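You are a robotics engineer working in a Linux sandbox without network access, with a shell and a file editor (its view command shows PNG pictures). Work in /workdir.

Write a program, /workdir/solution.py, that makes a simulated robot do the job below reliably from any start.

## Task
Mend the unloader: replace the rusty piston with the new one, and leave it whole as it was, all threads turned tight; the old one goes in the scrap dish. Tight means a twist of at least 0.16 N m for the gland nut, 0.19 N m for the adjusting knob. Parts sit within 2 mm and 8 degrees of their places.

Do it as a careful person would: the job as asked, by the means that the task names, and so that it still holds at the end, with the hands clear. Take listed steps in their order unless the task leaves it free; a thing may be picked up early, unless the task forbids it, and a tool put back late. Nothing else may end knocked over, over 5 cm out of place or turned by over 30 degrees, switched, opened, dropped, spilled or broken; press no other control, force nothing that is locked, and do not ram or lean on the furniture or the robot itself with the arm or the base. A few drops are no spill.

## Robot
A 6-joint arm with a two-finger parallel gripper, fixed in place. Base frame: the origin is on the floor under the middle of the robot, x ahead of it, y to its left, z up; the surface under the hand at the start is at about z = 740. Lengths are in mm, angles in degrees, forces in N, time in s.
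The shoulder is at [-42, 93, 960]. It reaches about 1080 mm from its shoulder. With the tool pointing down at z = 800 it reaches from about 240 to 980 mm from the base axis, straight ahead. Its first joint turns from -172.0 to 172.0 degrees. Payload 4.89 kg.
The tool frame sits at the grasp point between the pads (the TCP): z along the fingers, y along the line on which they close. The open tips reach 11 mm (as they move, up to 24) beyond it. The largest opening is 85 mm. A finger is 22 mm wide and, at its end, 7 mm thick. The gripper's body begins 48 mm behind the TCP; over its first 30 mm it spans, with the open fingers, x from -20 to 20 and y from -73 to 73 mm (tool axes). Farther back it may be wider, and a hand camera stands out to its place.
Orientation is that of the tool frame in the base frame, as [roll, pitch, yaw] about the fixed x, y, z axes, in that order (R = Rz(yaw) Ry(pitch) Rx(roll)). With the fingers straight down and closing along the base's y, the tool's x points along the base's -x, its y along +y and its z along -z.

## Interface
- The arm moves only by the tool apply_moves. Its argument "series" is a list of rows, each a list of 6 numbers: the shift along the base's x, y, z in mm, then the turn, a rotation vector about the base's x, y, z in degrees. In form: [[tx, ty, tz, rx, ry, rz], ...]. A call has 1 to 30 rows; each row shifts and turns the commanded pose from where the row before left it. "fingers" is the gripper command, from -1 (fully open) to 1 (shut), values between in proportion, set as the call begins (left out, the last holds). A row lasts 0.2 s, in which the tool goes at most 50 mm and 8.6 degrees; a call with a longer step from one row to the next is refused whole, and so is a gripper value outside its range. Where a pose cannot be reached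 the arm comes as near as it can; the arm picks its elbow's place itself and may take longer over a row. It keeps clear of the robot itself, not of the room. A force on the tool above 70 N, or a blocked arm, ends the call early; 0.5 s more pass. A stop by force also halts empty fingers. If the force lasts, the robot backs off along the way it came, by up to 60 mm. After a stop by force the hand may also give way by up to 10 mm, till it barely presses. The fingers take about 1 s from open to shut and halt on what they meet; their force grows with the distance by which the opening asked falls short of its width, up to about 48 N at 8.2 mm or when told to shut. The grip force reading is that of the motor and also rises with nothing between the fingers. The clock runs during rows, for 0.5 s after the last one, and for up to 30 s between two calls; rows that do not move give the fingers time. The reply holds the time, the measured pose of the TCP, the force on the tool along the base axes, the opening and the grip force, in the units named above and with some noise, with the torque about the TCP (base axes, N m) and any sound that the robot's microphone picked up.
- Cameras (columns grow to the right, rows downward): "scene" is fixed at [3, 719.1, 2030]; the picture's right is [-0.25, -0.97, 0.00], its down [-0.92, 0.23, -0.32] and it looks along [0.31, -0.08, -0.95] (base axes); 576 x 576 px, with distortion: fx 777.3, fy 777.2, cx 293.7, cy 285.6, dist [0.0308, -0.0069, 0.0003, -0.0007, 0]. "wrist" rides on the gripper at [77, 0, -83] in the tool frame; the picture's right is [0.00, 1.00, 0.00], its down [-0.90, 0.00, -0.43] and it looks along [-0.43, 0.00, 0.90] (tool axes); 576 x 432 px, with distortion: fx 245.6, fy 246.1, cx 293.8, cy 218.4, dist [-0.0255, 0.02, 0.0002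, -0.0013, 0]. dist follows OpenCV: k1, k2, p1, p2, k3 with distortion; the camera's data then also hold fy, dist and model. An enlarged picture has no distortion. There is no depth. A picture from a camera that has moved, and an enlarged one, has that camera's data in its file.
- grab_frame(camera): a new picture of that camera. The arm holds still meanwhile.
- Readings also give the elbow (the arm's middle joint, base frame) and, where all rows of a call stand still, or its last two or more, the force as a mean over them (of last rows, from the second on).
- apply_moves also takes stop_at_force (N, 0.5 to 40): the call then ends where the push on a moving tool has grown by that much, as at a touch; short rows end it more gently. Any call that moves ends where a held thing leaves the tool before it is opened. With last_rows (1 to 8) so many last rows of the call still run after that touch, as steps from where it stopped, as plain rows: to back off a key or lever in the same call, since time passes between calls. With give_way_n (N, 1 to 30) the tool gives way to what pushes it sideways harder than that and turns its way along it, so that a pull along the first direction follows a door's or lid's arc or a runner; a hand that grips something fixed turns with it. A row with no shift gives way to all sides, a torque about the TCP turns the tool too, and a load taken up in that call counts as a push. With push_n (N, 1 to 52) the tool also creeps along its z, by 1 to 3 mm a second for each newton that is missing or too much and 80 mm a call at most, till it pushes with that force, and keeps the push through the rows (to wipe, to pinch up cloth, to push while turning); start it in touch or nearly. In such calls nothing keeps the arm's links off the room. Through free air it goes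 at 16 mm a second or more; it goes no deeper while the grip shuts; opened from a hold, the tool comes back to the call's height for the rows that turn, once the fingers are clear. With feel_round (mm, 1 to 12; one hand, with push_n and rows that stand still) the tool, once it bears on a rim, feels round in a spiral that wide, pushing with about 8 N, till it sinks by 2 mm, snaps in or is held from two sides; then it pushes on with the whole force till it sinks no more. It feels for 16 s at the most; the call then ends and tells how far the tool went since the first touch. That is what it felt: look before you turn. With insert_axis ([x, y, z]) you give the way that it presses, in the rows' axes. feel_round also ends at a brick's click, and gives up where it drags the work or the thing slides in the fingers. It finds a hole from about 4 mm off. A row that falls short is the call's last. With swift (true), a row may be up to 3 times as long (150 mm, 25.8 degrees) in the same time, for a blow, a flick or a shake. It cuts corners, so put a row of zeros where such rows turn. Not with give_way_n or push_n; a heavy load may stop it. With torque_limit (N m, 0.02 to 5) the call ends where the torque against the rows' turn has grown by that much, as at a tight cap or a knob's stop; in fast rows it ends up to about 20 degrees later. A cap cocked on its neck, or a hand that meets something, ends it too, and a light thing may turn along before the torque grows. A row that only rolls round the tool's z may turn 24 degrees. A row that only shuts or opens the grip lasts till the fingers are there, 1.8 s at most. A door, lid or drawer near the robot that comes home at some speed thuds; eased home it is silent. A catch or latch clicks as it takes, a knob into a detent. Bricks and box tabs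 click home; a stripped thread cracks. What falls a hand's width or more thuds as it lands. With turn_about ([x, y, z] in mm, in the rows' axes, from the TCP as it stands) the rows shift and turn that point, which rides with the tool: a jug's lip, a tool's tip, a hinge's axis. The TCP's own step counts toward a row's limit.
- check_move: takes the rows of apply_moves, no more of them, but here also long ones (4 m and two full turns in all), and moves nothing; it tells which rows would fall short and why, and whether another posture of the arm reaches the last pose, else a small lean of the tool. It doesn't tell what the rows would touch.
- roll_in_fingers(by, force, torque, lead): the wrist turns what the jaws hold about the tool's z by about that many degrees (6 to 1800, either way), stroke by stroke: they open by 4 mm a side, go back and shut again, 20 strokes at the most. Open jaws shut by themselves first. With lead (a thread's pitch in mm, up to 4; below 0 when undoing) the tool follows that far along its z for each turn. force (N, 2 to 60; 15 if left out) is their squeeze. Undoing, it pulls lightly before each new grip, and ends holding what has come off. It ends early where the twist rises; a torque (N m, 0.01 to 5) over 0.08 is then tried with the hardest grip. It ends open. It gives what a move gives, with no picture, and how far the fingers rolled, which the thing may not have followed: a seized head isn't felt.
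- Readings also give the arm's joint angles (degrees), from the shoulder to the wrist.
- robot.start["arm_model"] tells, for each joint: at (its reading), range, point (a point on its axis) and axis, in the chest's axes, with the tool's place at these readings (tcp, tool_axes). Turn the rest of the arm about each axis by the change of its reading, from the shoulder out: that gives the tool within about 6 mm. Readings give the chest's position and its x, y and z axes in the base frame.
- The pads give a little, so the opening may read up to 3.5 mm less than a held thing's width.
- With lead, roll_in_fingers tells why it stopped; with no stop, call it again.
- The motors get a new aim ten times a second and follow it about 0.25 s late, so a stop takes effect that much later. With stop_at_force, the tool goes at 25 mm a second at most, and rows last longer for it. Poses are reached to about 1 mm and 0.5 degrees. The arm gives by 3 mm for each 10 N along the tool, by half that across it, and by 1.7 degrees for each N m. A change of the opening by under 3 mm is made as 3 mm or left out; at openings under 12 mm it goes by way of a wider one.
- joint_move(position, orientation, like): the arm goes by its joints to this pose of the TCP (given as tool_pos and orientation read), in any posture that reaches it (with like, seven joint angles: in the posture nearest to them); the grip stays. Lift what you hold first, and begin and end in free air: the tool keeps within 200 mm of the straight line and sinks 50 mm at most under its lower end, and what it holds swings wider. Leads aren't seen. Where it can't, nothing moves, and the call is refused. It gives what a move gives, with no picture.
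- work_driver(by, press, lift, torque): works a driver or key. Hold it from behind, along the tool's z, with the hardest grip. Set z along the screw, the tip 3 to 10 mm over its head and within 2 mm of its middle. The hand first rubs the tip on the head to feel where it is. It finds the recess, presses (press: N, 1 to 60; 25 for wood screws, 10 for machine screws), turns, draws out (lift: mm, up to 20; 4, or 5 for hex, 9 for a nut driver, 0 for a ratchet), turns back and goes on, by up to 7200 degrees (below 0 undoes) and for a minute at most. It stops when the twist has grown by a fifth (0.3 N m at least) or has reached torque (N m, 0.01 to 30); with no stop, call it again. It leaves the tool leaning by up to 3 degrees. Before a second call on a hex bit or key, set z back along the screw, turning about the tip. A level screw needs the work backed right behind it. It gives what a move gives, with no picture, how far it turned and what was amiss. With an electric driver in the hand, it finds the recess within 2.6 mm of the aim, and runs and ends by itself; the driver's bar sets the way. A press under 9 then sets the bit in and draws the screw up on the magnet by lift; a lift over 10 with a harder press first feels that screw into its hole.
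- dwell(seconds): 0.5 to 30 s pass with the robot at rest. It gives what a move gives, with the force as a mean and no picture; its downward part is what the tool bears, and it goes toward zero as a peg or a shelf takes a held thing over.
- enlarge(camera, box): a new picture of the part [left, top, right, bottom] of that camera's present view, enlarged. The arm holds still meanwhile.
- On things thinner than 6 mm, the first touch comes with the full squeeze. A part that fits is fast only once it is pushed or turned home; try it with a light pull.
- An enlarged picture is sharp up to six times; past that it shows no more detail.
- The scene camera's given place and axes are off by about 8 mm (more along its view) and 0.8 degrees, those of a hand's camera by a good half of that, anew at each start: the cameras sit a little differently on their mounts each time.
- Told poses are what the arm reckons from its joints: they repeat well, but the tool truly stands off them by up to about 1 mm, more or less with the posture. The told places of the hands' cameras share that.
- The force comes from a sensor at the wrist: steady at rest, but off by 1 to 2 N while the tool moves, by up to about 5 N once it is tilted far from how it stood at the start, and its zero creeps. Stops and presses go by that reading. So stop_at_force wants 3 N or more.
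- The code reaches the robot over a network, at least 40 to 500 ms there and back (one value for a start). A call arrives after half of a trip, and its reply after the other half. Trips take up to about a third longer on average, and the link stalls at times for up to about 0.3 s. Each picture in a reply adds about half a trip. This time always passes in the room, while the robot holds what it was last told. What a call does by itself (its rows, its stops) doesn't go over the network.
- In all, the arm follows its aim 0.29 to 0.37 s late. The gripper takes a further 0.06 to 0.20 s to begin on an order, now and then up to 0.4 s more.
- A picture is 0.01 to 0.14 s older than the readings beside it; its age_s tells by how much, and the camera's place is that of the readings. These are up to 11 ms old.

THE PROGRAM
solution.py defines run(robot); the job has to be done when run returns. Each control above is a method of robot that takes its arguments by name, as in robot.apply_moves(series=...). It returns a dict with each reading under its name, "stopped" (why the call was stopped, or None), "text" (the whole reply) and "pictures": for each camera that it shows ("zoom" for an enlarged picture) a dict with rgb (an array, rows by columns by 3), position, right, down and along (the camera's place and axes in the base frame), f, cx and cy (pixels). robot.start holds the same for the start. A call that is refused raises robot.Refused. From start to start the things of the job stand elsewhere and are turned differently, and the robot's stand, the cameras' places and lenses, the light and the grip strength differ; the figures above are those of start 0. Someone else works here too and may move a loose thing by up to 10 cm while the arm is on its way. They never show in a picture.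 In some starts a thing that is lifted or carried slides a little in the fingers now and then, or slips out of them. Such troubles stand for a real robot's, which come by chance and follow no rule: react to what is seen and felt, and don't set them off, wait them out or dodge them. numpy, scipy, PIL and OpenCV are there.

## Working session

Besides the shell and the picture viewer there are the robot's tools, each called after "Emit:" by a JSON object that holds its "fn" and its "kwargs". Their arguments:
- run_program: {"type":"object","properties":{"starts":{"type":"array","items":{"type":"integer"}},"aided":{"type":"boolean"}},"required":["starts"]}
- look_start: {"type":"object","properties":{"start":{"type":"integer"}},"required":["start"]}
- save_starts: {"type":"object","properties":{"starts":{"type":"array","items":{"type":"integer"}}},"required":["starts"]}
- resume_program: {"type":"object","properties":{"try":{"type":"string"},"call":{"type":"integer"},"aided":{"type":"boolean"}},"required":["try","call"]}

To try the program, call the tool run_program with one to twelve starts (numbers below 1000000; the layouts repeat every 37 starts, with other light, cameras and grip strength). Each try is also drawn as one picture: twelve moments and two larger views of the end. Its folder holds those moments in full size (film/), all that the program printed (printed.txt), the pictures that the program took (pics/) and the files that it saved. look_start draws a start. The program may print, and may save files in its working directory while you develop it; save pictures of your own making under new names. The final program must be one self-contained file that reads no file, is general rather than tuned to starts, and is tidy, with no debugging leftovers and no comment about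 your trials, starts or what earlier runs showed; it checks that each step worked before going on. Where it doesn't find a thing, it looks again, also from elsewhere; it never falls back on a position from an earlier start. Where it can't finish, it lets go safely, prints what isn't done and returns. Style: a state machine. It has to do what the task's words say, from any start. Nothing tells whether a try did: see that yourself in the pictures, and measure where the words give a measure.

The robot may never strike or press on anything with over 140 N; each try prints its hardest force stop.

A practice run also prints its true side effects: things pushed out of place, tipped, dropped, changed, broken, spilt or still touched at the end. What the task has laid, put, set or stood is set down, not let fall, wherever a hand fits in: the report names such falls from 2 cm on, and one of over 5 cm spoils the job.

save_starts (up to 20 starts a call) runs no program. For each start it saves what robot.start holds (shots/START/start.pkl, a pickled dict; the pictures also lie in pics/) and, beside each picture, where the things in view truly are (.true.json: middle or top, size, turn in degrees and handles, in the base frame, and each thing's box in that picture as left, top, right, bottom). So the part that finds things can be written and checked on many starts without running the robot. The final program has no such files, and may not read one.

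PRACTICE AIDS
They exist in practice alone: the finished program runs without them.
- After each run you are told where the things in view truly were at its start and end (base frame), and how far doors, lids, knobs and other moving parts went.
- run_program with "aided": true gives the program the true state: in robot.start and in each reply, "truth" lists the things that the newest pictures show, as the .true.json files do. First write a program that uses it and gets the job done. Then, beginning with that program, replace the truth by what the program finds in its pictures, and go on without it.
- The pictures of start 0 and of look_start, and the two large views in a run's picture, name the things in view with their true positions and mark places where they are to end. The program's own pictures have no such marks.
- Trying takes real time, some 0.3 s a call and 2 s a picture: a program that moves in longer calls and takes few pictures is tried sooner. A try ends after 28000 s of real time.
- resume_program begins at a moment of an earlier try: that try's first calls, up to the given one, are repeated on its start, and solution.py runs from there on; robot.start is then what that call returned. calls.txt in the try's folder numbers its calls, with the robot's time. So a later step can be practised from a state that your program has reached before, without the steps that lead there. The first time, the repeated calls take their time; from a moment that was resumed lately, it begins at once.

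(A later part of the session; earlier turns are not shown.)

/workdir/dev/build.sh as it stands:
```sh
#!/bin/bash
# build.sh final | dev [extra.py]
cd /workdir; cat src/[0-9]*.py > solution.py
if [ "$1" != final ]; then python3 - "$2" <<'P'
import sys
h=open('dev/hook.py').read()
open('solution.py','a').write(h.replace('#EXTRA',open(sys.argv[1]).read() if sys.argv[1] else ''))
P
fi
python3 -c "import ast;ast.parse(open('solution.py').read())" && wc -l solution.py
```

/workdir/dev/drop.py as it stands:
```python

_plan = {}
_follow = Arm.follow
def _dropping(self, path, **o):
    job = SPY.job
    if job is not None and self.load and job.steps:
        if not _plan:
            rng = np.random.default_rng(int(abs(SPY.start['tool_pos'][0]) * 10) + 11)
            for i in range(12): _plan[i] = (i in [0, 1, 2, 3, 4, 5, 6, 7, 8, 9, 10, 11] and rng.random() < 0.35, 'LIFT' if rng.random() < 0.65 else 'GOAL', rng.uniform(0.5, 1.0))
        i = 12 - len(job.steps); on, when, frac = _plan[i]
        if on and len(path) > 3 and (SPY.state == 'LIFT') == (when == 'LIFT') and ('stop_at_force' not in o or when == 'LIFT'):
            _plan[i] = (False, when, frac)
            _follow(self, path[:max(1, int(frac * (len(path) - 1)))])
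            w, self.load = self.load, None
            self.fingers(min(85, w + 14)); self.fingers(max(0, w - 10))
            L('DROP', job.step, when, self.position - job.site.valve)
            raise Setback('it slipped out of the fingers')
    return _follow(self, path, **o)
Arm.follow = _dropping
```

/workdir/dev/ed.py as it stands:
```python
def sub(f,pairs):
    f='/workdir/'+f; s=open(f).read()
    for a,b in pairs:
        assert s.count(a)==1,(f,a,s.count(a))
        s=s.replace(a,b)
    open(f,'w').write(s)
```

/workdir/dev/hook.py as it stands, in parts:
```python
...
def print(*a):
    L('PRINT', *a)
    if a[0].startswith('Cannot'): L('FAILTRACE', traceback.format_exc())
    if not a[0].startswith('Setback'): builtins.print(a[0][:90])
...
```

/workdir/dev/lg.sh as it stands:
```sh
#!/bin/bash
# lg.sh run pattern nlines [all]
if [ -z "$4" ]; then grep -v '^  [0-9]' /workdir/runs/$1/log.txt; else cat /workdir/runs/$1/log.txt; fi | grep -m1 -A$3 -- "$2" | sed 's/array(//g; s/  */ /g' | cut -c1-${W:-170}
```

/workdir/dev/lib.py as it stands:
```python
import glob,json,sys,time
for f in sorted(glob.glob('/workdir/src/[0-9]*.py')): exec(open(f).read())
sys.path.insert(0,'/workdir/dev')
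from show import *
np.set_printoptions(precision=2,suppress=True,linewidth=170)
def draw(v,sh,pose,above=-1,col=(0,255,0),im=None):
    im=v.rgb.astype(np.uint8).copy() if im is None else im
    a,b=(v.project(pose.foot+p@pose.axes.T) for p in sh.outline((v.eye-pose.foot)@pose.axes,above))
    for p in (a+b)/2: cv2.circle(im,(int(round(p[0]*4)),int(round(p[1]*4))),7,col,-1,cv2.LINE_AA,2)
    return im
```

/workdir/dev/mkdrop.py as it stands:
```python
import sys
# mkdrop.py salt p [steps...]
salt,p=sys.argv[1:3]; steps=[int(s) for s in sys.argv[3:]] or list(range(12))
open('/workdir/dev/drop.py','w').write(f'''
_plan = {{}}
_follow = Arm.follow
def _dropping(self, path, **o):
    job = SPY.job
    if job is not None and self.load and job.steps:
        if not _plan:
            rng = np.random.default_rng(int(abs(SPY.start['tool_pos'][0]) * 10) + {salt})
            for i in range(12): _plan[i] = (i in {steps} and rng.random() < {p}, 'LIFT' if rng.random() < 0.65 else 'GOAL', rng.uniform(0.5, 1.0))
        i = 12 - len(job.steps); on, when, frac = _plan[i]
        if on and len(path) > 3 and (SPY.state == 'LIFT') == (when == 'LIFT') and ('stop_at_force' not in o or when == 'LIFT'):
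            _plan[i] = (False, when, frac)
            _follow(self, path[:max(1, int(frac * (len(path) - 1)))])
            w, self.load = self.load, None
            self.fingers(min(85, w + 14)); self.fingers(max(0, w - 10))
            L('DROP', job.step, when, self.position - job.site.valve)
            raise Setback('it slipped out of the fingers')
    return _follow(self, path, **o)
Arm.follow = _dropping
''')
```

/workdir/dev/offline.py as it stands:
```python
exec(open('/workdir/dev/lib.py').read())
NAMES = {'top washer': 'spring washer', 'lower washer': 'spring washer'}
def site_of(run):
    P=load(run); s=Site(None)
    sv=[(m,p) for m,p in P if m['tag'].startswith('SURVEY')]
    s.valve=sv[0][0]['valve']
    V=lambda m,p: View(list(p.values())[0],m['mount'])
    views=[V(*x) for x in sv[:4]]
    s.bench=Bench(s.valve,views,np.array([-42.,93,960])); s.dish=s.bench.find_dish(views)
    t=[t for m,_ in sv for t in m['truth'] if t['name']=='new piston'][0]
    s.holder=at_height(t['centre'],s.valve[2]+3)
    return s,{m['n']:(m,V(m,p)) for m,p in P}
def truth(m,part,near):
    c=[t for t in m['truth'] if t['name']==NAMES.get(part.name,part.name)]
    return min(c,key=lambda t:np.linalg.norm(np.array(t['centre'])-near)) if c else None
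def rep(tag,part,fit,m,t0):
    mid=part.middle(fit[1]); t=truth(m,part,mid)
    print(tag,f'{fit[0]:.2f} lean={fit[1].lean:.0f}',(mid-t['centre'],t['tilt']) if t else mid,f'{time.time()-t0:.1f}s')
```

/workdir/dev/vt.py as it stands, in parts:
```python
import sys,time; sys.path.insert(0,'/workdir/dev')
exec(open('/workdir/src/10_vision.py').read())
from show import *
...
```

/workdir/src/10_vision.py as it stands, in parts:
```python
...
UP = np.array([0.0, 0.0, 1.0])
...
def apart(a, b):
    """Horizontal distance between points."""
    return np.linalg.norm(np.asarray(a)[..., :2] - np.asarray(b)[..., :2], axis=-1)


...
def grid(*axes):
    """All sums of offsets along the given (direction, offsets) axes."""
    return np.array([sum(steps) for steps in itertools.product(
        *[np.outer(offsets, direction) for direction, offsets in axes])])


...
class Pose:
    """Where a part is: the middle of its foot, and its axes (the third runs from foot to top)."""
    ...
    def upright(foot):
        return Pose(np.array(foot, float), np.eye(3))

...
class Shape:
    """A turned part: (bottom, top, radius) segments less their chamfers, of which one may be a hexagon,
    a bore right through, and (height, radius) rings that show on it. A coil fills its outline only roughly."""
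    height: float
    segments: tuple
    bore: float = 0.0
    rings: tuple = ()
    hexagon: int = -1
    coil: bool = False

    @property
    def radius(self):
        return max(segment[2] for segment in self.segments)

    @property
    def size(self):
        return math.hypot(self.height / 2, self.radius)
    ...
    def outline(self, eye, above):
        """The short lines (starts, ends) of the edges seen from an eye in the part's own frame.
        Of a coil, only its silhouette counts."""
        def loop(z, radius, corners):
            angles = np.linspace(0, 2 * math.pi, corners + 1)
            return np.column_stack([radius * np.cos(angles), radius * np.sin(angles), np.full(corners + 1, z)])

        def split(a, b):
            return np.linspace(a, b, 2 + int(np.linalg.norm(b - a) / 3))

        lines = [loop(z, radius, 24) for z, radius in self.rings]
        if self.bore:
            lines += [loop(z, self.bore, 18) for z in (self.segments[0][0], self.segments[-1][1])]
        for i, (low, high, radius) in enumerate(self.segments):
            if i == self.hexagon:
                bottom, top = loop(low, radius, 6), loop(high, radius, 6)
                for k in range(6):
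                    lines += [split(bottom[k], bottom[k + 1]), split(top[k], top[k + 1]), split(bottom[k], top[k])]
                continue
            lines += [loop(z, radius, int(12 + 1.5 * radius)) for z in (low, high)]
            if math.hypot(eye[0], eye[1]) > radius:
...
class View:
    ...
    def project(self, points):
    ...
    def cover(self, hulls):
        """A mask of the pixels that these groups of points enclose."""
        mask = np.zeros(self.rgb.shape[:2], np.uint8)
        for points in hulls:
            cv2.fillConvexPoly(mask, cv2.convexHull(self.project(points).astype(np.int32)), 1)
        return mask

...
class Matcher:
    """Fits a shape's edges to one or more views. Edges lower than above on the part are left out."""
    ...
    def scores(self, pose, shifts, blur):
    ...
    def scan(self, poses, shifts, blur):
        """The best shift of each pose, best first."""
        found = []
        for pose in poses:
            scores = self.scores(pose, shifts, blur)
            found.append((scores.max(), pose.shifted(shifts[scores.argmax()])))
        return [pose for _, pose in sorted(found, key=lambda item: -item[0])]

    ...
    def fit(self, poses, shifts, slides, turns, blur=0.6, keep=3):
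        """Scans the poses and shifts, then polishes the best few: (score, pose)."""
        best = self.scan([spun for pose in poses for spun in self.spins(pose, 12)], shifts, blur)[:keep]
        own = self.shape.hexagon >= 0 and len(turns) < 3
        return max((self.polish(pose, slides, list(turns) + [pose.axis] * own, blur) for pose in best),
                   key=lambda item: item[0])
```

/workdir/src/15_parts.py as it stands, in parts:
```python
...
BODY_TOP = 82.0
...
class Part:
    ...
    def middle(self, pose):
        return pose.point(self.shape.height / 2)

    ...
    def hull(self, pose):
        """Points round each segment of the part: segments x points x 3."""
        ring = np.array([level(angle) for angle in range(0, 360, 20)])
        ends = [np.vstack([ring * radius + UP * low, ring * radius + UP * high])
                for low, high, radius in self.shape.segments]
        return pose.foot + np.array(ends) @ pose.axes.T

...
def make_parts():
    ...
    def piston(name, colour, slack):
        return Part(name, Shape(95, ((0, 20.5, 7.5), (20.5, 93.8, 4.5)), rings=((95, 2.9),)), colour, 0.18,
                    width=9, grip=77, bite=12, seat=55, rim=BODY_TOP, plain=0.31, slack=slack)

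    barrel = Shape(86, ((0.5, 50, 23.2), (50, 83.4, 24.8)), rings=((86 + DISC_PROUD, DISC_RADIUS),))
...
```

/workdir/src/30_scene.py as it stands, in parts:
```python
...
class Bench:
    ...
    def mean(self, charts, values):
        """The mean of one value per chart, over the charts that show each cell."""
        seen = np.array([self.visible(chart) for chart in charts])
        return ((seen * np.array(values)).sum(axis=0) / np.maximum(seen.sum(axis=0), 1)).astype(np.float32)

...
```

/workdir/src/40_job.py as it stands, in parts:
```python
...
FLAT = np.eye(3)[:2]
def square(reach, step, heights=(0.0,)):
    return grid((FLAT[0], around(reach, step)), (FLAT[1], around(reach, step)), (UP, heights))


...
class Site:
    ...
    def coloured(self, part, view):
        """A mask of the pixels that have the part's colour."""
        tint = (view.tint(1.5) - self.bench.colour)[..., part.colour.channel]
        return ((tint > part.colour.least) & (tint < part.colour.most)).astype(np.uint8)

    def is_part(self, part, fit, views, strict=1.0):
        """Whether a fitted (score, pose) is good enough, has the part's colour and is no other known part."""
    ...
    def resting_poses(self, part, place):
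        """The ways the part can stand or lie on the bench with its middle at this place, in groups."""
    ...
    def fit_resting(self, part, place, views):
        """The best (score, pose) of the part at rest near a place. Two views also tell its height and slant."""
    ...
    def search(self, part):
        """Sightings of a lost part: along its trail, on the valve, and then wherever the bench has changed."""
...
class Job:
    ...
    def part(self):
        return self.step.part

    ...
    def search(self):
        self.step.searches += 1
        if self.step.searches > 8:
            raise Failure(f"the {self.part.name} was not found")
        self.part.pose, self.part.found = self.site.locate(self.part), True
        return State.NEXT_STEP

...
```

```bash
cd /workdir; for s in 116 120 130; do echo "# $s"; grep -h "^DROP\|^PRINT" runs/035_start$s/log.txt | cut -c1-120; done; grep -c "^DROP" runs/035*/log.txt | tr '\n' ' '; echo; W=190 bash dev/lg.sh 035_start120 "DROP fit the new" 45 | grep -v "^REST\|^DISH\|^LEAN"
```

```text
# 116
DROP park the adjusting knob LIFT [  0.4  -0.1 232.1]
PRINT Setback in LIFT: it slipped out of the fingers.
DROP park the lower washer LIFT [ -0.2   0.1 182.7]
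PRINT Setback in LIFT: it slipped out of the fingers.
DROP park the gland nut LIFT [  0.1  -0.2 193.5]
PRINT Setback in LIFT: it slipped out of the fingers.
DROP scrap the rusty piston GOAL [-114.9   74.8  205.9]
PRINT Setback in SCRAP: it slipped out of the fingers.
DROP fit the new piston GOAL [-81.5 -27.8 194.2]
PRINT Setback in FIT: it slipped out of the fingers.
DROP fit the lower washer LIFT [ 75.3  86.8 133.1]
PRINT Setback in LIFT: it slipped out of the fingers.
DROP fit the valve spring GOAL [-30.2  88.4 199.6]
PRINT Setback in FIT: it slipped out of the fingers.
PRINT Setback in PICK: the arm did not get where it was sent.
PRINT Setback in PICK: the fingers were blocked on the way to the valve spring.
PRINT Setback in PICK: the fingers were blocked on the way to the valve spring.
PRINT Setback in PICK: the fingers were blocked on the way to the valve spring.
DROP fit the adjusting knob LIFT [  8.  152.8 157.8]
PRINT Setback in LIFT: it slipped out of the fingers.
PRINT Cannot go on: the adjusting knob was not found.
PRINT Not done: fit the adjusting knob.
# 120
DROP park the adjusting knob LIFT [ -0.5   0.  191.7]
PRINT Setback in LIFT: it slipped out of the fingers.
DROP park the valve spring LIFT [ -0.2  -0.1 184.1]
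PRINT Setback in LIFT: it slipped out of the fingers.
DROP scrap the rusty piston LIFT [ -7.3  -3.7 196.8]
PRINT Setback in LIFT: it slipped out of the fingers.
DROP fit the new piston GOAL [ 49.9 -22.1 192.2]
PRINT Setback in FIT: it slipped out of the fingers.
PRINT Setback in PICK: the new piston is not where it was.
PRINT Setback in PICK: the new piston is not where it was.
PRINT Setback in PICK: the new piston is not where it was.
PRINT Setback in PICK: the new piston is not where it was.
PRINT Setback in PICK: the new piston is not where it was.
PRINT Setback in PICK: the fingers were blocked on the way to the new piston.
PRINT Setback in PICK: the new piston is not where it was.
PRINT Setback in PICK: the new piston is not where it was.
PRINT Cannot go on: the new piston was not found.
PRINT Not done: fit the new piston; fit the gland nut; fit the lower washer; fit the valve spring; fit the top washer; f
# 130
DROP park the top washer LIFT [  0.2  -0.  177.5]
PRINT Setback in LIFT: it slipped out of the fingers.
DROP park the valve spring LIFT [  0.1  -0.2 175. ]
PRINT Setback in LIFT: it slipped out of the fingers.
DROP park the lower washer LIFT [ -0.5   0.1 183.1]
PRINT Setback in LIFT: it slipped out of the fingers.
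DROP scrap the rusty piston GOAL [ -34.7 -188.8  205.8]
PRINT Setback in SCRAP: it slipped out of the fingers.
DROP fit the new piston LIFT [  40.  -134.8  150.3]
PRINT Setback in LIFT: it slipped out of the fingers.
DROP fit the top washer LIFT [-139.2  -79.7  137. ]
PRINT Setback in LIFT: it slipped out of the fingers.
PRINT The unloader is mended.
runs/035_start113/log.txt:2 runs/035_start116/log.txt:8 runs/035_start120/log.txt:4 runs/035_start123/log.txt:5 runs/035_start127/log.txt:4 runs/035_start128/log.txt:2 runs/035_start129/log.txt:2 runs/035_start130/log.txt:6 
DROP fit the new piston GOAL [ 49.9 -22.1 192.2]
PRINT Setback in FIT: it slipped out of the fingers.
== SEARCH fit the new piston n=328 t=645.6
SEE 336 new piston True 0.19 mid=[568.7 249.5 760.8] lean=95 err=[-90.3 29.5 13.8] tilt=92
SEE 344 new piston False 0.12 mid=[640. 174. 755.4] lean=92 err=[-19. -46. 8.4] tilt=92
SEE 348 new piston False 0.06 mid=[547.3 234.6 839.5] lean=0 err=[-111.7 14.6 92.5] tilt=92
CHANGES [[648.3, 217. ]), [696.3, 235. ]), [470.3, 161. ]), [604.3, 191. ]), [756.3, 143. ]), [800.3, 93. ])] truth [('new piston', [659.0, 220.0, 747.0], 92)]
SEE 366 new piston True 0.19 mid=[658.1 223.2 747.5] lean=91 err=[-0.9 3.2 0.5] tilt=92
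SEE 374 new piston True 0.21 mid=[658.6 222.8 747.1] lean=89 err=[-0.4 2.8 0.1] tilt=92
SEE 382 new piston False 0.09 mid=[441.1 150.8 785.7] lean=0 err=[-217.9 -69.2 38.7] tilt=92
SEE 390 new piston False 0.11 mid=[585.7 198.3 742.8] lean=95 err=[-73.3 -21.7 -4.2] tilt=92
SEE 398 new piston False 0.39 mid=[745.3 112.7 749. ] lean=92 err=[ 86.3 -107.3 2. ] tilt=92
SEE 406 new piston False 0.21 mid=[761.5 124.7 748.4] lean=92 err=[102.5 -95.3 1.4] tilt=92
SEE 414 new piston False 0.13 mid=[676.5 200.7 755.1] lean=93 err=[ 17.5 -19.3 8.1] tilt=92
SEE 422 new piston False 0.12 mid=[523.2 232.4 759.2] lean=96 err=[-135.8 12.4 12.2] tilt=92
SEE 422 new piston False 0.17 mid=[658.9 221.5 745.1] lean=90 err=[-0.1 1.5 -1.9] tilt=92
SEE 422 new piston False 0.17 mid=[677.2 229. 746.6] lean=86 err=[18.2 9. -0.4] tilt=92
SEE 422 new piston False 0.13 mid=[454.4 150.4 811.4] lean=17 err=[-204.6 -69.6 64.4] tilt=92
SEE 422 new piston False 0.16 mid=[672.1 163.8 730.3] lean=169 err=[ 13.1 -56.2 -16.7] tilt=92
SEE 422 new piston False 0.12 mid=[554.8 230.9 778.9] lean=167 err=[-104.2 10.9 31.9] tilt=92
== PICK fit the new piston n=422 t=901.8
PLAN [686.5 232.3 765.9] yaw-home=-2 tilt=0.0 (9, 31.0, np.int64(77), np.float64(795.4204280893122))
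SEE 427 new piston True 0.23 mid=[659.4 220.2 746.8] lean=92 err=[ 0.4 0.2 -0.2] tilt=92
== LIFT fit the new piston n=432 t=953.5
HELD 435 new piston moved [0. 0. 0.] mid=[659.2 220.7 907.1] lean=92 err=[ 0.2 -0.3 0.1] tilt=92
== PARK fit the new piston n=435 t=961.5
```

```bash
cd /workdir && W=150 bash dev/lg.sh 035_start130 "DROP scrap" 22 | grep -v "^REST\|^DISH\|^LEAN"; cat runs/035_start130/printed.txt | tail -3
```

```text
DROP scrap the rusty piston GOAL [ -34.7 -188.8 205.8]
PRINT Setback in SCRAP: it slipped out of the fingers.
== SEARCH scrap the rusty piston n=287 t=543.1
SEE 295 rusty piston True 0.27 mid=[400.7 505.7 745.5] lean=93 err=[ 1.7 -1.3 -15.5] tilt=78
SEE 299 rusty piston False 0.06 mid=[452.8 729. 841.9] lean=0 notruth
CHANGES [[404.9, 515.7]), [392.9, 465.7]), [430.9, 559.7]), [442.9, 479.7]), [378.9, 559.7]), [354.9, 501.7])] truth [('rusty piston', [399.0, 507.0, 
SEE 317 rusty piston True 0.39 mid=[398.5 505.7 758.8] lean=78 err=[-0.5 -1.3 -2.2] tilt=78
== PICK scrap the rusty piston n=317 t=623.9
PLAN [403.8 519.9 773.8] yaw-home=13 tilt=0.0 (9, 24.0, np.int64(32), np.float64(812.423746740087))
SEE 322 rusty piston True 0.38 mid=[398.9 507. 758.8] lean=78 err=[-0.1 0. -2.2] tilt=78
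== LIFT scrap the rusty piston n=325 t=672.2
HELD 327 rusty piston moved [0. 0. 0.] mid=[398.1 506.7 883.5] lean=78 err=[ 0.1 0.7 -1.5] tilt=78
== SCRAP scrap the rusty piston n=327 t=678.2
PLAN [461.7 512.4 770.5] yaw-home=-49 tilt=-10.0 ()
HELD 331 rusty piston moved [0. 0. 0.] mid=[448.8 512. 802.5] lean=88 err=[ 0.8 -0. -1.5] tilt=88
The unloader is mended.
```

```bash
cd /workdir && grep -A14 "^HELD 331" runs/035_start130/log.txt | cut -c1-175; echo; W=165 bash dev/lg.sh 035_start120 "== PARK fit the new piston n=435" 75 | grep -v "^REST\|^DISH\|^LEAN" | grep -v "False 0.[01]"
```

```text
HELD 331 rusty piston moved [0. 0. 0.] mid=[448.8 512.  802.5] lean=88 err=[ 0.8 -0.  -1.5] tilt=88
DISH (array([446.9, 511.7, 740.4]), 3) [([446.0, 513.0, 744.0], -176.0)]
  333 687.8 n=1 p=[459.4, 512.2, 800.0] o=[-179.9, 10.1, -176.9] F=[-0.6, 0.4, -1.3] T=-0.04 w=14.8 g=43.7 
  334 690.0 n=7 p=[459.4, 512.7, 775.0] o=[-179.9, 10.0, -176.9] F=[0.1, -0.3, -1.2] T=-0.01 w=14.8 g=43.8 
  335 692.0 n=13 p=[459.5, 512.7, 769.6] o=[-179.9, 10.0, -176.9] F=[-0.5, -0.2, -0.5] T=-0.01 w=14.8 g=43.8 stopped in row 7: FORCE
  336 693.6 n=2 p=[459.6, 512.7, 769.5] o=[-179.9, 10.0, -176.9] F=[-0.79, -0.28, -0.65] T=-0.01 w=24.8 g=0.0 
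  337 695.0 n=3 p=[459.4, 512.4, 806.9] o=[-179.9, 10.0, -176.9] F=[-0.7, 0.1, -1.1] T=-0.04 w=24.8 g=0.0 
  339 697.0 n=2 p=[459.4, 512.4, 806.9] o=[-179.9, 10.0, -176.9] F=[-0.77, -0.18, -0.83] T=-0.03 w=85.2 g=0.1 
  340 701.0 n=16 p=[446.5, 512.2, 1040.6] o=[-179.9, -0.1, 137.8] F=[-0.1, 0.1, -0.5] T=-0.03 w=85.2 g=0.1 
  342 704.7 n=14 p=[446.6, 512.3, 1040.5] o=[-180.0, -0.1, -126.9] F=[0.2, 0.2, -0.8] T=-0.01 w=85.2 g=0.0 
  344 708.4 n=14 p=[446.7, 512.3, 1040.4] o=[179.9, -0.1, -32.0] F=[-0.5, -0.9, -0.7] T=-0.02 w=85.2 g=0.1 
REST [446.9 511.7 740.4] 11.5s
SEE 345 rusty piston True 0.38 mid=[445.6 509.2 748.2] lean=93 err=[-0.4 -0.8 -1.8] tilt=92
LEAN [445.6 509.2 748.2] 30.2s
== PICK fit the new piston n=345 t=708.4

== PARK fit the new piston n=435 t=961.5
PLAN [383.8 234. 768.1] yaw-home=0 tilt=-2.4 ([360.3, 217. , 740.4]),)
HELD 439 new piston moved [ 0. 0. -2.4] mid=[360.6 217.4 778.3] lean=90 err=[ 0.6 0.4 -2.7] tilt=90
SEE 445 new piston True 0.19 mid=[360.6 216.7 747.9] lean=90 err=[ 0.6 -0.3 1.9] tilt=92
== PICK fit the new piston n=445 t=981.5
PLAN [396.6 242.7 764.8] yaw-home=-0 tilt=55.0 (9, 31.0, np.int64(77), np.float64(793.6299602437675))
PRINT Setback in PICK: the new piston is not where it was.
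== SEARCH fit the new piston n=453 t=1000.6
CHANGES [[344.3, 203. ]), [384.3, 235. ]), [470.3, 161. ]), [758.3, 143. ]), [738.3, 81. ]), [300.3, 177. ])] truth [('new piston', [360.0, 217.0, 746.0], 92)]
SEE 491 new piston True 0.21 mid=[361. 216.6 742.4] lean=91 err=[ 1. -0.4 -3.6] tilt=92
SEE 499 new piston True 0.18 mid=[359.2 220.1 747.3] lean=91 err=[-0.8 3.1 1.3] tilt=92
SEE 515 new piston False 0.40 mid=[745.3 112.5 748.6] lean=92 err=[ 385.3 -104.5 2.6] tilt=92
SEE 523 new piston False 0.39 mid=[745.2 112.7 748.8] lean=91 err=[ 385.2 -104.3 2.8] tilt=92
SEE 547 new piston False 0.21 mid=[361. 216.6 742.2] lean=91 err=[ 1. -0.4 -3.8] tilt=92
== PICK fit the new piston n=547 t=1238.1
PLAN [385.1 233.5 764.8] yaw-home=-1 tilt=55.0 (9, 31.0, np.int64(62), np.float64(794.4351136310556))
PRINT Setback in PICK: the new piston is not where it was.
== SEARCH fit the new piston n=555 t=1287.3
CHANGES [[344.3, 203. ]), [384.3, 235. ]), [470.3, 161. ]), [756.3, 145. ]), [300.3, 177. ]), [418.3, 159. ])] truth [('new piston', [360.0, 217.0, 746.0], 92)]
SEE 585 new piston True 0.21 mid=[361.1 216.3 743.3] lean=91 err=[ 1.1 -0.7 -2.7] tilt=92
SEE 593 new piston True 0.19 mid=[359.1 219.6 747.2] lean=88 err=[-0.9 2.6 1.2] tilt=92
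SEE 609 new piston False 0.41 mid=[745.4 112.6 749.1] lean=91 err=[ 385.4 -104.4 3.1] tilt=92
```

```bash
cd /workdir && grep "^SEE \(445\|450\|552\) " runs/035_start120/log.txt | cut -c1-120; cat > /tmp/np.py <<'E'
exec(open('/workdir/dev/offline.py').read())
s,P=site_of('035_start120'); part=s.new
ns=[n for n in P if P[n][0]['tag'].startswith('PICK') and n>420][:3]+[445,487,489]
ims=[]
for n in ns:
    if n not in P: continue
    m,v=P[n]; t=truth(m,part,np.array(m['p'])); 
    f=s.fit_resting(part,np.array(t['centre'],float),[v])
    inside=s.coloured(part,v)[v.cover(part.hull(f[1])[-1:])>0].mean()
    print(n,m['tag'],f'{f[0]:.2f} col={inside:.2f}',part.middle(f[1])-t['centre'],f[1].lean)
    ims.append(cv2.resize(draw(v,part.shape,f[1]),(480,360)))
while len(ims)<6: ims.append(ims[0]*0)
from PIL import Image
Image.fromarray(np.vstack([np.hstack(ims[:3]),np.hstack(ims[3:6])])).save('/tmp/np.png')
E
python3 /tmp/np.py
```

```text
SEE 445 new piston True 0.19 mid=[360.6 216.7 747.9] lean=90 err=[ 0.6 -0.3  1.9] tilt=92
SEE 450 new piston False 0.16 mid=[360.7 217.3 747.9] lean=90 err=[0.7 0.3 1.9] tilt=92
SEE 552 new piston False 0.17 mid=[360.1 216.8 746.8] lean=92 err=[ 0.1 -0.2  0.8] tilt=92
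427 PICK new piston 0.22 col=1.00 [ 0.52 -0.15 -0.16] 92.41102974661125
450 PICK new piston 0.18 col=1.00 [1.1  0.45 0.84] 92.41102974661125
552 PICK new piston 0.17 col=1.00 [ 0.09 -0.24  0.84] 92.41102974661125
445 PARK new piston 0.22 col=1.00 [2.01 0.71 0.84] 92.41102974661125
487 SEARCH new piston 0.28 col=1.00 [-1.4   1.54  0.84] 92.41102974661125
489 SEARCH new piston 0.25 col=1.00 [-0.85  0.83  0.84] 92.41102974661125
```

View /tmp/np.png

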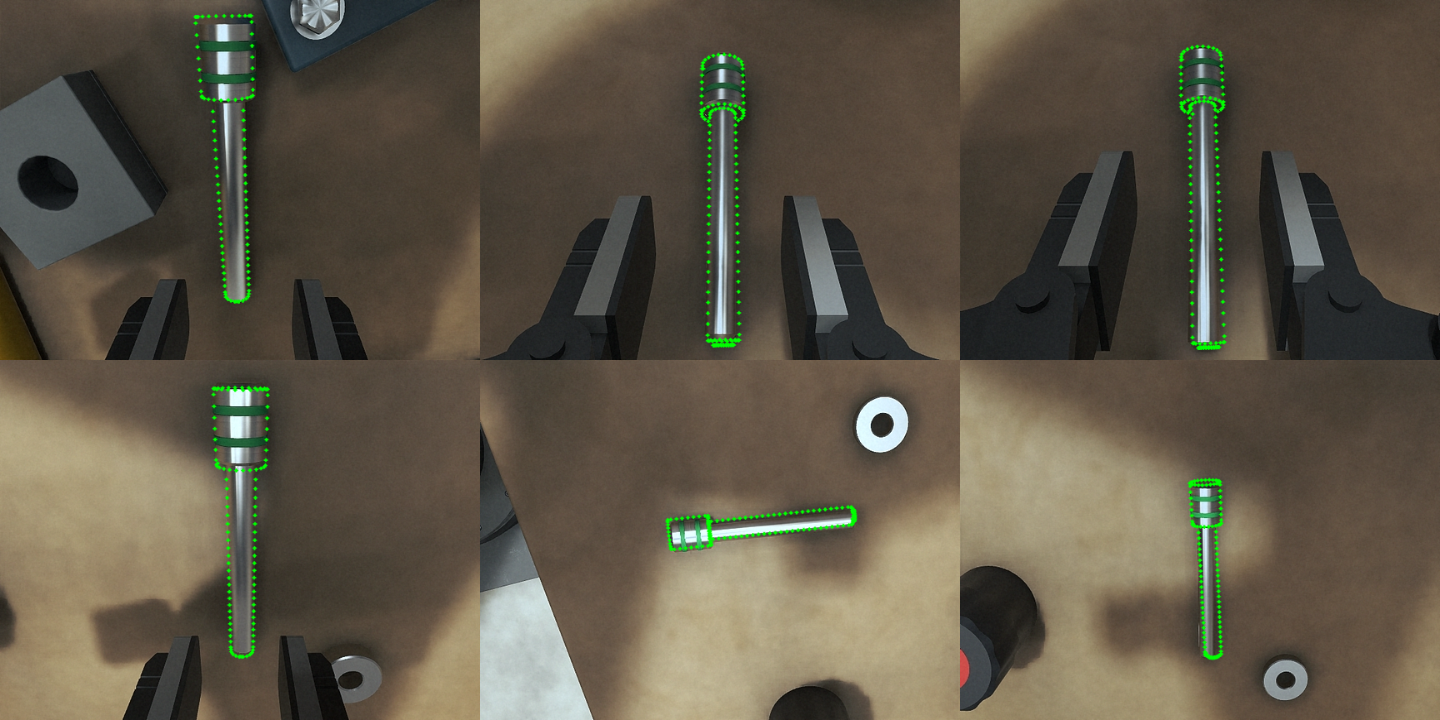

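```bash
cd /workdir && cat > /tmp/np2.py <<'E'
import re,os,dataclasses
exec(open('/workdir/dev/offline.py').read())
which=sys.argv[1]
out=[];ims=[]
for d in sorted(glob.glob('/workdir/runs/035_start*')+glob.glob('/workdir/runs/028_start*')+glob.glob('/workdir/runs/034_start11*')):
    run=os.path.basename(d); s,P=site_of(run)
    part=s.new if which=='new' else s.rusty
    old=part.shape; new=dataclasses.replace(old,rings=old.rings+tuple((z,7.6) for z in (4.7,7.3,12.7,15.3)))
    seen=0
    for n,(m,v) in P.items():
        if not m['tag'].endswith('piston') or v.dist.any(): continue
        t=truth(m,part,np.array(m['p']))
        if t is None or not (85<t['tilt']<95 and t['centre'][2]<752): continue
        c=np.array(t['centre'],float); px=v.project(c)
        if np.abs(px-np.array(v.rgb.shape[1::-1])/2).max()>60 or seen>=5: continue
        seen+=1
        poses=s.resting_poses(part,c)[-1]; dz=c[2]-part.middle(poses[0])[2]
        r=[]
        for sh in (old,new):
            mt=Matcher([v],sh); co=mt.scan(poses,square(4,2,(dz,)),2.0)[:3]
            f=mt.fit(co,square(2.4,.8),FLAT,[UP],blur=.8,keep=2); r+=[f[0],apart(part.middle(f[1]),c)]
        out.append(r)
        if seen==1: ims.append(cv2.resize(draw(v,new,f[1]),(360,270)))
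a=np.array(out); print(which,len(a)); 
for i,k in enumerate(('old score','old err','new score','new err')): print(k,np.percentile(a[:,i],[0,5,25,50,95,100]))
from PIL import Image
Image.fromarray(np.hstack(ims[:4])).save(f'/tmp/np_{which}.png')
E
(python3 /tmp/np2.py new > /tmp/o1 2>&1 &  python3 /tmp/np2.py rusty > /tmp/o2 2>&1; wait); cat /tmp/o1 /tmp/o2; python3 -c "
from PIL import Image; import numpy as np
a=[np.array(Image.open(f'/tmp/np_{k}.png')) for k in ('new','rusty')]; w=min(x.shape[1] for x in a)
Image.fromarray(np.vstack([x[:,:w] for x in a])).save('/tmp/np.png')"
```

```text
new 10
old score [0.18 0.19 0.2  0.23 0.33 0.33]
old err [0.33 0.37 0.84 1.75 3.4  3.48]
new score [0.2  0.21 0.23 0.25 0.35 0.35]
new err [0.48 0.51 1.25 1.62 2.7  2.88]
rusty 56
old score [0.3  0.36 0.39 0.41 0.47 0.48]
old err [0.09 0.22 0.53 0.72 1.52 1.91]
new score [0.34 0.38 0.41 0.42 0.46 0.47]
new err [0.1  0.13 0.53 0.75 1.69 2.05]
```

View /tmp/np.png

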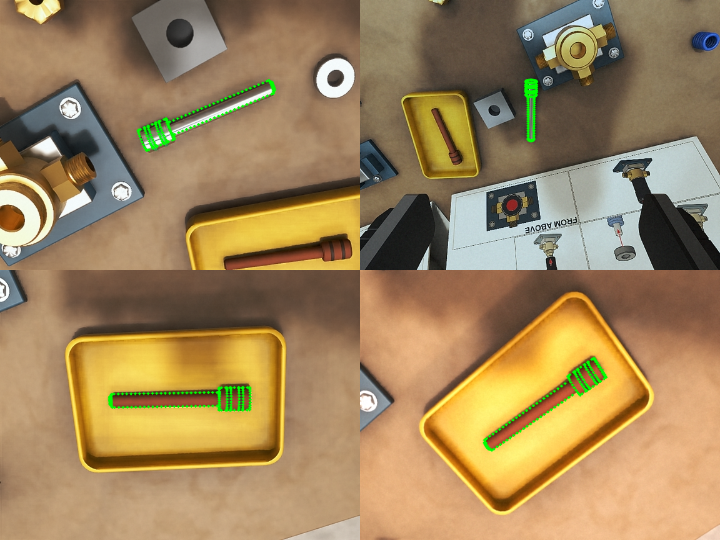

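```bash
cd /workdir && cat > /tmp/np3.py <<'E'
import re,os,dataclasses
exec(open('/workdir/dev/offline.py').read())
zs=np.arange(-1,23,0.5)
for run,ns,which in (('035_start120',(427,445,450,552,487,489),'new'),('035_start130',(322,340,341,343,345),'rusty')):
    s,P=site_of(run); part=getattr(s,which); rows=[]
    for n in ns:
        if n not in P: continue
        m,v=P[n]; t=truth(m,part,np.array(m['p']))
        if abs(t['tilt']-92)>3: continue
        sc,pose=s.fit_resting(part,np.array(t['centre'],float),[v])
        row=[]
        for z in zs:
            sh=dataclasses.replace(part.shape,rings=((z,7.7),))
            a,b=sh.outline((v.eye-pose.foot)@pose.axes,-5); keep=np.abs(np.hypot(a[:,0],a[:,1])-7.7)<1e-6
            class S: height=95; outline=staticmethod(lambda e,ab,a=a[keep],b=b[keep]:(a,b))
            row.append(Matcher([v],S).scores(pose,np.zeros((1,3)),0.15)[0])
        row=np.array(row); pk=[(zs[i],round(row[i],2)) for i in range(1,len(zs)-1) if row[i]>row[i-1] and row[i]>row[i+1] and row[i]>0.05]
        print(which,n,f'{sc:.2f}',' '.join(f'{z}:{r}' for z,r in pk))
E
python3 /tmp/np3.py
```

```text
new 427 0.22 0.5:0.19 1.5:0.38 6.0:0.57 8.0:0.54 14.0:0.56 16.0:0.47 20.5:0.52
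new 445 0.22 0.0:0.58 4.0:0.67 6.0:0.66 11.5:0.61 14.0:0.62 18.5:0.64
new 450 0.18 -0.5:0.34 4.0:0.49 6.0:0.5 12.0:0.51 14.5:0.47 18.5:0.21 20.5:0.28
new 552 0.17 1.0:0.38 5.0:0.5 7.5:0.52 13.0:0.54 15.5:0.48 21.5:0.28
new 487 0.28 0.0:0.45 1.5:0.43 6.0:0.43 8.0:0.54 13.5:0.57 16.0:0.52 20.5:0.46
new 489 0.25 0.0:0.21 1.5:0.49 6.0:0.5 8.0:0.57 14.0:0.49 15.5:0.53 20.5:0.56
rusty 341 0.43 0.0:0.5 5.0:0.47 7.5:0.43 13.0:0.57 15.5:0.51 20.5:0.45
rusty 343 0.39 0.0:0.57 5.0:0.48 7.5:0.45 13.0:0.58 15.0:0.48 20.5:0.43
rusty 345 0.37 0.0:0.26 1.5:0.32 5.5:0.53 7.5:0.54 13.5:0.56 15.5:0.52 20.5:0.59
```

```bash
cd /workdir && python3 - <<'E'
exec(open('dev/ed.py').read())
sub('src/15_parts.py',[
('''        return Part(name, Shape(95, ((0, 20.5, 7.5), (20.5, 93.8, 4.5)), rings=((95, 2.9),)), colour, 0.18,
                    width=9, grip=77, bite=12, seat=55, rim=BODY_TOP, plain=0.31, slack=slack)
''','''        seals = tuple((height, 7.6) for height in (5.3, 7.5, 13.3, 15.5))
        return Part(name, Shape(95, ((0.3, 20.2, 7.5), (20.2, 93.8, 4.5)), rings=seals + ((95, 2.9),)), colour, 0.18,
                    width=9, grip=77, bite=12, seat=55, rim=BODY_TOP, plain=0.31, slack=slack)
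''')])
E
cat > /tmp/np4.py <<'E'
import re,os,dataclasses
exec(open('/workdir/dev/offline.py').read())
OLD=Shape(95, ((0, 20.5, 7.5), (20.5, 93.8, 4.5)), rings=((95, 2.9),))
if sys.argv[1]=='a':
    s,P=site_of('035_start120'); part=s.new; NEW=part.shape
    for n in (427,445,450,552):
        m,v=P[n]; t=truth(m,part,np.array(m['p'])); r=[]
        for part.shape in (OLD,NEW):
            f=s.fit_resting(part,np.array(t['centre'],float),[v]); r+=[f'{f[0]:.2f}',part.middle(f[1])-t['centre']]
        print(n,*r)
    for ns,pl in (((487,489,491),[344.3,203,740]),((332,334,336),[595,215,740]),((362,364,366),[648.3,217,740])):
        vs=[P[n][1] for n in ns]; r=[]; t=truth(P[ns[0]][0],part,np.array(pl))
        for part.shape in (OLD,NEW):
            f=s.fit_resting(part,np.array(pl,float),vs); r+=[f'{f[0]:.2f}',part.middle(f[1])-t['centre']]
        print(ns,*r)
else:
    out=[]
    for d in sorted(glob.glob('/workdir/runs/03[45]_start*')):
        s,P=site_of(os.path.basename(d)); NEW=s.new.shape
        for l in open(d+'/log.txt'):
            mm=re.match(r'HELD (\d+) (new|rusty) piston',l)
            if not mm: continue
            part=getattr(s,mm[2]); m,v=P[int(mm[1])]; t=truth(m,part,np.array(m['p']))
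            if t is None or t['tilt']>1: continue
            pose=Pose.upright(np.array(t['centre'])-UP*47.5); ax=Rotation.from_euler('xyz',m['o'],degrees=True).as_matrix(); r=[]
            for sh in (OLD,NEW):
                sc,p=Matcher([v],sh).fit([pose],grid((UP,np.arange(-32,6,.5))),[UP,ax[:,1]],[]); r+=[sc,(p.foot-pose.foot)[2]]
            out.append(r)
    a=np.array(out); print(len(a))
    for i,k in enumerate(('old score','old z','new score','new z')): print(k,np.percentile(a[:,i],[0,5,25,50,95,100]))
E
(python3 /tmp/np4.py a > /tmp/o1 2>&1 &  python3 /tmp/np4.py b > /tmp/o2 2>&1; wait); cat /tmp/o1 /tmp/o2
```

```text
427 0.22 [ 0.52 -0.15 -0.16] 0.30 [ 0.7   0.33 -0.16]
445 0.22 [2.01 0.71 0.84] 0.33 [ 0.6  -0.13  0.84]
450 0.18 [1.1  0.45 0.84] 0.26 [-0.08 -0.32  0.84]
552 0.17 [ 0.09 -0.24  0.84] 0.25 [ 0.04 -0.31  0.84]
(487, 489, 491) 0.21 [ 0.99 -0.4  -3.64] 0.26 [-0.16  1.17 -0.72]
(332, 334, 336) 0.12 [-53.6    6.06  33.67] 0.42 [-53.74   6.36  37.8 ]
(362, 364, 366) 0.19 [-0.88  3.16  0.27] 0.24 [ 0.09  1.69 -1.81]
60
old score [0.21 0.24 0.28 0.31 0.41 0.43]
old z [-1.47 -1.07 -0.03  0.36  1.29  3.55]
new score [0.19 0.25 0.29 0.31 0.44 0.45]
new z [-1.57 -0.67  0.01  0.59  1.64  2.86]
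```

```bash
cd /workdir && cat > /tmp/np5.py <<'E'
exec(open('/workdir/dev/offline.py').read())
s,P=site_of('035_start120'); part=s.new
vs=[P[n][1] for n in (332,334,336)]
f=s.fit_resting(part,np.array([595,215,740.]),vs); print(f[0],f[1].foot,f[1].lean,s.is_part(part,f,vs),s.valve,s.holder)
from PIL import Image
Image.fromarray(np.hstack([cv2.resize(draw(v,part.shape,f[1]),(440,330)) for v in vs])).save('/tmp/np.png')
E
python3 /tmp/np5.py
```

```text
0.416788859638961 [605.26 226.36 737.3 ] 0.0 True [548.26 236.97 740.4 ] [672.  170.  743.4]
```

View /tmp/np.png

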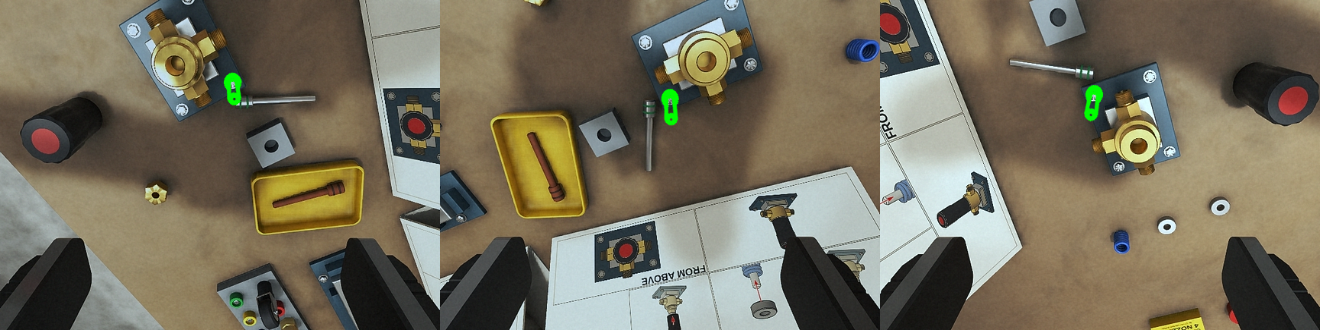

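```bash
cd /workdir && python3 - <<'E'
exec(open('dev/ed.py').read())
sub('src/15_parts.py',[
('''        seals = tuple((height, 7.6) for height in (5.3, 7.5, 13.3, 15.5))
        return Part(name, Shape(95, ((0.3, 20.2, 7.5), (20.2, 93.8, 4.5)), rings=seals + ((95, 2.9),)), colour, 0.18,
                    width=9, grip=77, bite=12, seat=55, rim=BODY_TOP, plain=0.31, slack=slack)
''','''        seals = tuple((height, 7.6) for height in (5.3, 7.5, 13.3, 15.5))
        rod = Shape(95, ((0.3, 20.2, 7.5), (20.2, 93.8, 4.5)), rings=((95, 2.9),), bands=seals)
        return Part(name, rod, colour, 0.18, width=9, grip=77, bite=12, seat=55, rim=BODY_TOP, plain=0.31, slack=slack)
''')])
sub('src/10_vision.py',[
('''    a bore right through, and (height, radius) rings that show on it. A coil fills its outline only roughly."""
''','''    a bore right through, (height, radius) rings that show on it, and bands, which show only from the side.
    A coil fills its outline only roughly."""
'''),
('''    rings: tuple = ()
''','''    rings: tuple = ()
    bands: tuple = ()
'''),
('''        lines = [loop(z, radius, 24) for z, radius in self.rings]
''','''        lines = [loop(z, radius, 24) for z, radius in self.rings]
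        lines += [loop(z, radius, 24) for z, radius in self.bands if math.hypot(eye[0], eye[1]) > abs(eye[2] - z)]
'''),
])
E
cat > /tmp/np6.py <<'E'
# replay all logged piston searches (three-view looks) with the old and the new model
import re,os,dataclasses
exec(open('/workdir/dev/offline.py').read())
OLD=Shape(95, ((0, 20.5, 7.5), (20.5, 93.8, 4.5)), rings=((95, 2.9),))
jobs=[]
for d in sorted(glob.glob('/workdir/runs/035_start*')):
    L=open(d+'/log.txt').read().split('\n'); st=''; c=0
    for a,b in zip(L,L[1:]):
        if a.startswith('=='): st=a
        if a.startswith('REST') and 'SEARCH' in st and 'piston' in st and b.startswith('SEE') and c<14:
            c+=1; jobs.append((os.path.basename(d),int(b.split()[1]),np.array(re.search(r'\[(.*)\]',a)[1].split(),float),'new' if 'new' in st else 'rusty',b.split()[4:6]))
cache={}
for run,n,pl,w,was in jobs[int(sys.argv[1])::2]:
    if run not in cache: cache={run:site_of(run)}
    s,P=cache[run]; part=getattr(s,w); ks=sorted(k for k in P if k<=n)[-3:]; vs=[P[k][1] for k in ks]
    f=s.fit_resting(part,pl,vs); t=truth(P[ks[-1]][0],part,pl)
    print(run[-3:],n,w,'was',*was,'now',bool(s.is_part(part,f,vs)),f'{f[0]:.2f} lean={f[1].lean:.0f}', 'err=%.0f'%np.linalg.norm(part.middle(f[1])-t['centre']) if t else '',flush=True)
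E
(timeout 560 python3 /tmp/np6.py 0 > /tmp/o1 2>&1 &  timeout 560 python3 /tmp/np6.py 1 > /tmp/o2 2>&1; wait); cat /tmp/o1 /tmp/o2 | sort
```

```text
113 244 rusty was True 0.34 now True 0.32 lean=74 err=2
116 314 rusty was True 0.39 now True 0.35 lean=93 err=3
116 369 new was True 0.50 now True 0.50 lean=0 err=0
120 344 new was False 0.12 now False 0.12 lean=92 err=27
120 374 new was True 0.21 now True 0.22 lean=91 err=2
120 390 new was False 0.11 now True 0.20 lean=90 err=73
120 406 new was False 0.21 now False 0.17 lean=91 err=140
120 422 new was False 0.12 now False 0.11 lean=81 err=122
120 469 new was False 0.17 now True 0.23 lean=91 err=2
120 499 new was True 0.18 now True 0.22 lean=91 err=3
127 337 new was True 0.43 now True 0.43 lean=0 err=1
130 317 rusty was True 0.39 now True 0.39 lean=78 err=2bash:  8585 Killed                     timeout 560 python3 /tmp/np6.py 1 > /tmp/o2 2>&1
```

```bash
cd /workdir && python3 dev/mkdrop.py 11 1.0 5 6 && bash dev/build.sh dev dev/drop.py && awk 'length>120' src/*.py | wc -l
```

```text
1819 solution.py
0
```

Emit:
{"fn": "run_program", "kwargs": {"starts": [120,121,116], "aided": true}}

```text
start 120: the program ran to its end; ended at 1147 s after 539 calls; force stops 0; side effects: none; picture: runs/036_start120/film.png
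truly, at the start (base frame, mm): new piston middle [672.0, 170.0, 790.0], turned -45.0 degrees; adjusting knob middle [548.0, 237.0, 853.0], turned -45.0 degrees; scrap top [743.0, 111.0, 744.0], turned 24.0 degrees; swivel castor middle [745.0, -53.0, 790.0], turned -45.0 degrees; green nozzle middle [709.0, -85.0, 757.0], turned -45.0 degrees; yellow nozzle middle [741.0, -117.0, 757.0], turned -45.0 degrees; jet strainer middle [774.0, -150.0, 756.0], turned -45.0 degrees; quick coupler middle [808.0, -116.0, 775.0], turned -45.0 degrees; height spacer middle [775.0, -83.0, 764.0], turned -45.0 degrees; jet strainer middle [806.0, -182.0, 756.0], turned -45.0 degrees; quick coupler middle [840.0, -149.0, 775.0], turned -45.0 degrees
truly, at the end (base frame, mm): adjusting knob middle [548.0, 237.0, 853.0], turned -147.0 degrees; rusty piston middle [745.0, 113.0, 750.0], turned 123.0 degrees; scrap top [743.0, 111.0, 744.0], turned 24.0 degrees; swivel castor middle [745.0, -53.0, 790.0], turned -45.0 degrees; scrap dish middle [743.0, 111.0, 752.0], turned 24.0 degrees; green nozzle middle [709.0, -85.0, 757.0], turned -45.0 degrees; height spacer middle [775.0, -83.0, 764.0], turned -45.0 degrees; yellow nozzle middle [741.0, -117.0, 757.0], turned -45.0 degrees; quick coupler middle [808.0, -116.0, 775.0], turned -45.0 degrees; valve leaflet middle [806.0, 370.0, 873.0], turned -52.0 degrees; jet strainer middle [774.0, -150.0, 756.0], turned -45.0 degrees; quick coupler middle [840.0, -149.0, 775.0], turned -45.0 degrees; jet strainer middle [806.0, -182.0, 756.0], turned -45.0 degrees
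truly, parts that move: service kit box right side turns from 90 (shut) to 0 (open) degrees: 0 at the start, 0 to 0 on the way, 0 at the end; service kit box right back ear turns from 90 (shut) to 0 (open) degrees: 0 at the start, 0 to 0 on the way, 0 at the end; service kit box right lid wing turns from 90 (shut) to 0 (open) degrees: 0 at the start, 0 to 0 on the way, 0 at the end; service kit box back wall turns from 90 (shut) to 0 (open) degrees: -0 at the start, -0 to -0 on the way, -0 at the end; service kit box lid turns from 90 (shut) to 0 (open) degrees: -0 at the start, -0 to -0 on the way, -0 at the end
The unloader is mended.

start 121: the program ran to its end; ended at 1302 s after 613 calls; force stops 0; side effects: none; picture: runs/036_start121/film.png
truly, at the start (base frame, mm): new piston middle [595.0, -545.0, 790.0], turned 180.0 degrees; adjusting knob middle [730.0, -505.0, 853.0], turned 180.0 degrees; scrap top [637.0, -356.0, 744.0], turned -166.0 degrees; scrap dish middle [637.0, -356.0, 752.0], turned -166.0 degrees
truly, at the end (base frame, mm): adjusting knob middle [730.0, -505.0, 853.0], turned 76.0 degrees; rusty piston middle [636.0, -358.0, 750.0], turned -73.0 degrees; scrap top [637.0, -356.0, 744.0], turned -166.0 degrees; scrap dish middle [637.0, -356.0, 752.0], turned -166.0 degrees; swivel castor middle [386.0, -439.0, 790.0], turned -180.0 degrees; green nozzle middle [389.0, -391.0, 757.0], turned -180.0 degrees; yellow nozzle middle [343.0, -391.0, 757.0], turned -180.0 degrees; height spacer middle [343.0, -439.0, 764.0], turned -180.0 degrees; quick coupler middle [297.0, -439.0, 775.0], turned -180.0 degrees
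truly, parts that move: service kit box right front ear turns from 90 (shut) to 0 (open) degrees: -0 at the start, -0 to -0 on the way, -0 at the end; service kit box right side turns from 90 (shut) to 0 (open) degrees: 0 at the start, 0 to 0 on the way, 0 at the end; service kit box right back ear turns from 90 (shut) to 0 (open) degrees: 0 at the start, 0 to 0 on the way, 0 at the end; service kit box right lid wing turns from 90 (shut) to 0 (open) degrees: 0 at the start, 0 to 0 on the way, 0 at the end
The unloader is mended.

start 116: the program ran to its end; ended at 598 s after 289 calls; force stops 0; side effects: none; picture: runs/036_start116/film.png
truly, at the start (base frame, mm): new piston middle [495.0, -595.0, 790.0], turned 180.0 degrees; adjusting knob middle [630.0, -555.0, 853.0], turned 180.0 degrees; scrap top [442.0, -467.0, 744.0], turned -142.0 degrees; swivel castor middle [286.0, -489.0, 790.0], turned -180.0 degrees; quick coupler middle [197.0, -489.0, 775.0], turned -180.0 degrees; height spacer middle [243.0, -489.0, 764.0], turned -180.0 degrees; green nozzle middle [289.0, -441.0, 757.0], turned -180.0 degrees; yellow nozzle middle [243.0, -441.0, 757.0], turned -180.0 degrees; quick coupler middle [151.0, -489.0, 775.0], turned 180.0 degrees; jet strainer middle [197.0, -441.0, 756.0], turned 180.0 degrees; jet strainer middle [151.0, -441.0, 756.0], turned 180.0 degrees; scrap dish middle [442.0, -467.0, 752.0], turned -142.0 degrees; spray bar middle [95.0, -622.0, 777.0], turned -180.0 degrees; broom leaflet middle [95.0, -804.0, 873.0], turned 180.0 degrees; valve leaflet middle [579.0, -770.0, 873.0], turned 170.0 degrees
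truly, at the end (base frame, mm): new piston middle [495.0, -595.0, 790.0], turned 180.0 degrees; spring washer middle [706.0, -468.0, 744.0], turned -126.0 degrees; valve spring middle [562.0, -384.0, 755.0], turned -173.0 degrees; spring washer middle [718.0, -395.0, 744.0], turned -166.0 degrees; gland nut middle [778.0, -431.0, 749.0], turned 179.0 degrees; adjusting knob middle [633.0, -410.0, 783.0], turned -50.0 degrees; rusty piston middle [431.0, -477.0, 750.0], turned 131.0 degrees; scrap top [442.0, -467.0, 744.0], turned -142.0 degrees; scrap dish middle [442.0, -467.0, 752.0], turned -142.0 degrees; swivel castor middle [286.0, -489.0, 790.0], turned -180.0 degrees; green nozzle middle [289.0, -441.0, 757.0], turned -180.0 degrees; height spacer middle [243.0, -489.0, 764.0], turned -180.0 degrees; yellow nozzle middle [243.0, -441.0, 757.0], turned -180.0 degrees; quick coupler middle [197.0, -489.0, 775.0], turned -180.0 degrees; jet strainer middle [197.0, -441.0, 756.0], turned 180.0 degrees; valve leaflet middle [579.0, -770.0, 873.0], turned 170.0 degrees
truly, parts that move: service kit box right front ear turns from 90 (shut) to 0 (open) degrees: -0 at the start, -0 to -0 on the way, -0 at the end; service kit box right side turns from 90 (shut) to 0 (open) degrees: 0 at the start, 0 to 0 on the way, 0 at the end; service kit box right lid wing turns from 90 (shut) to 0 (open) degrees: 0 at the start, 0 to 0 on the way, 0 at the end; service kit box front wall turns from 90 (shut) to 0 (open) degrees: -0 at the start, -0 to -0 on the way, -0 at the end; service kit box wall top turns from 90 (shut) to 0 (open) degrees: -0 at the start, -0 to -0 on the way, -0 at the end; service kit box inner wall turns from 90 (shut) to 0 (open) degrees: 0 at the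 start, 0 to 0 on the way, 0 at the end
Cannot go on: the scrap dish was not found.
Not done: scrap the rusty piston; fit the new piston; fit the gland nut; fit the lower was
```

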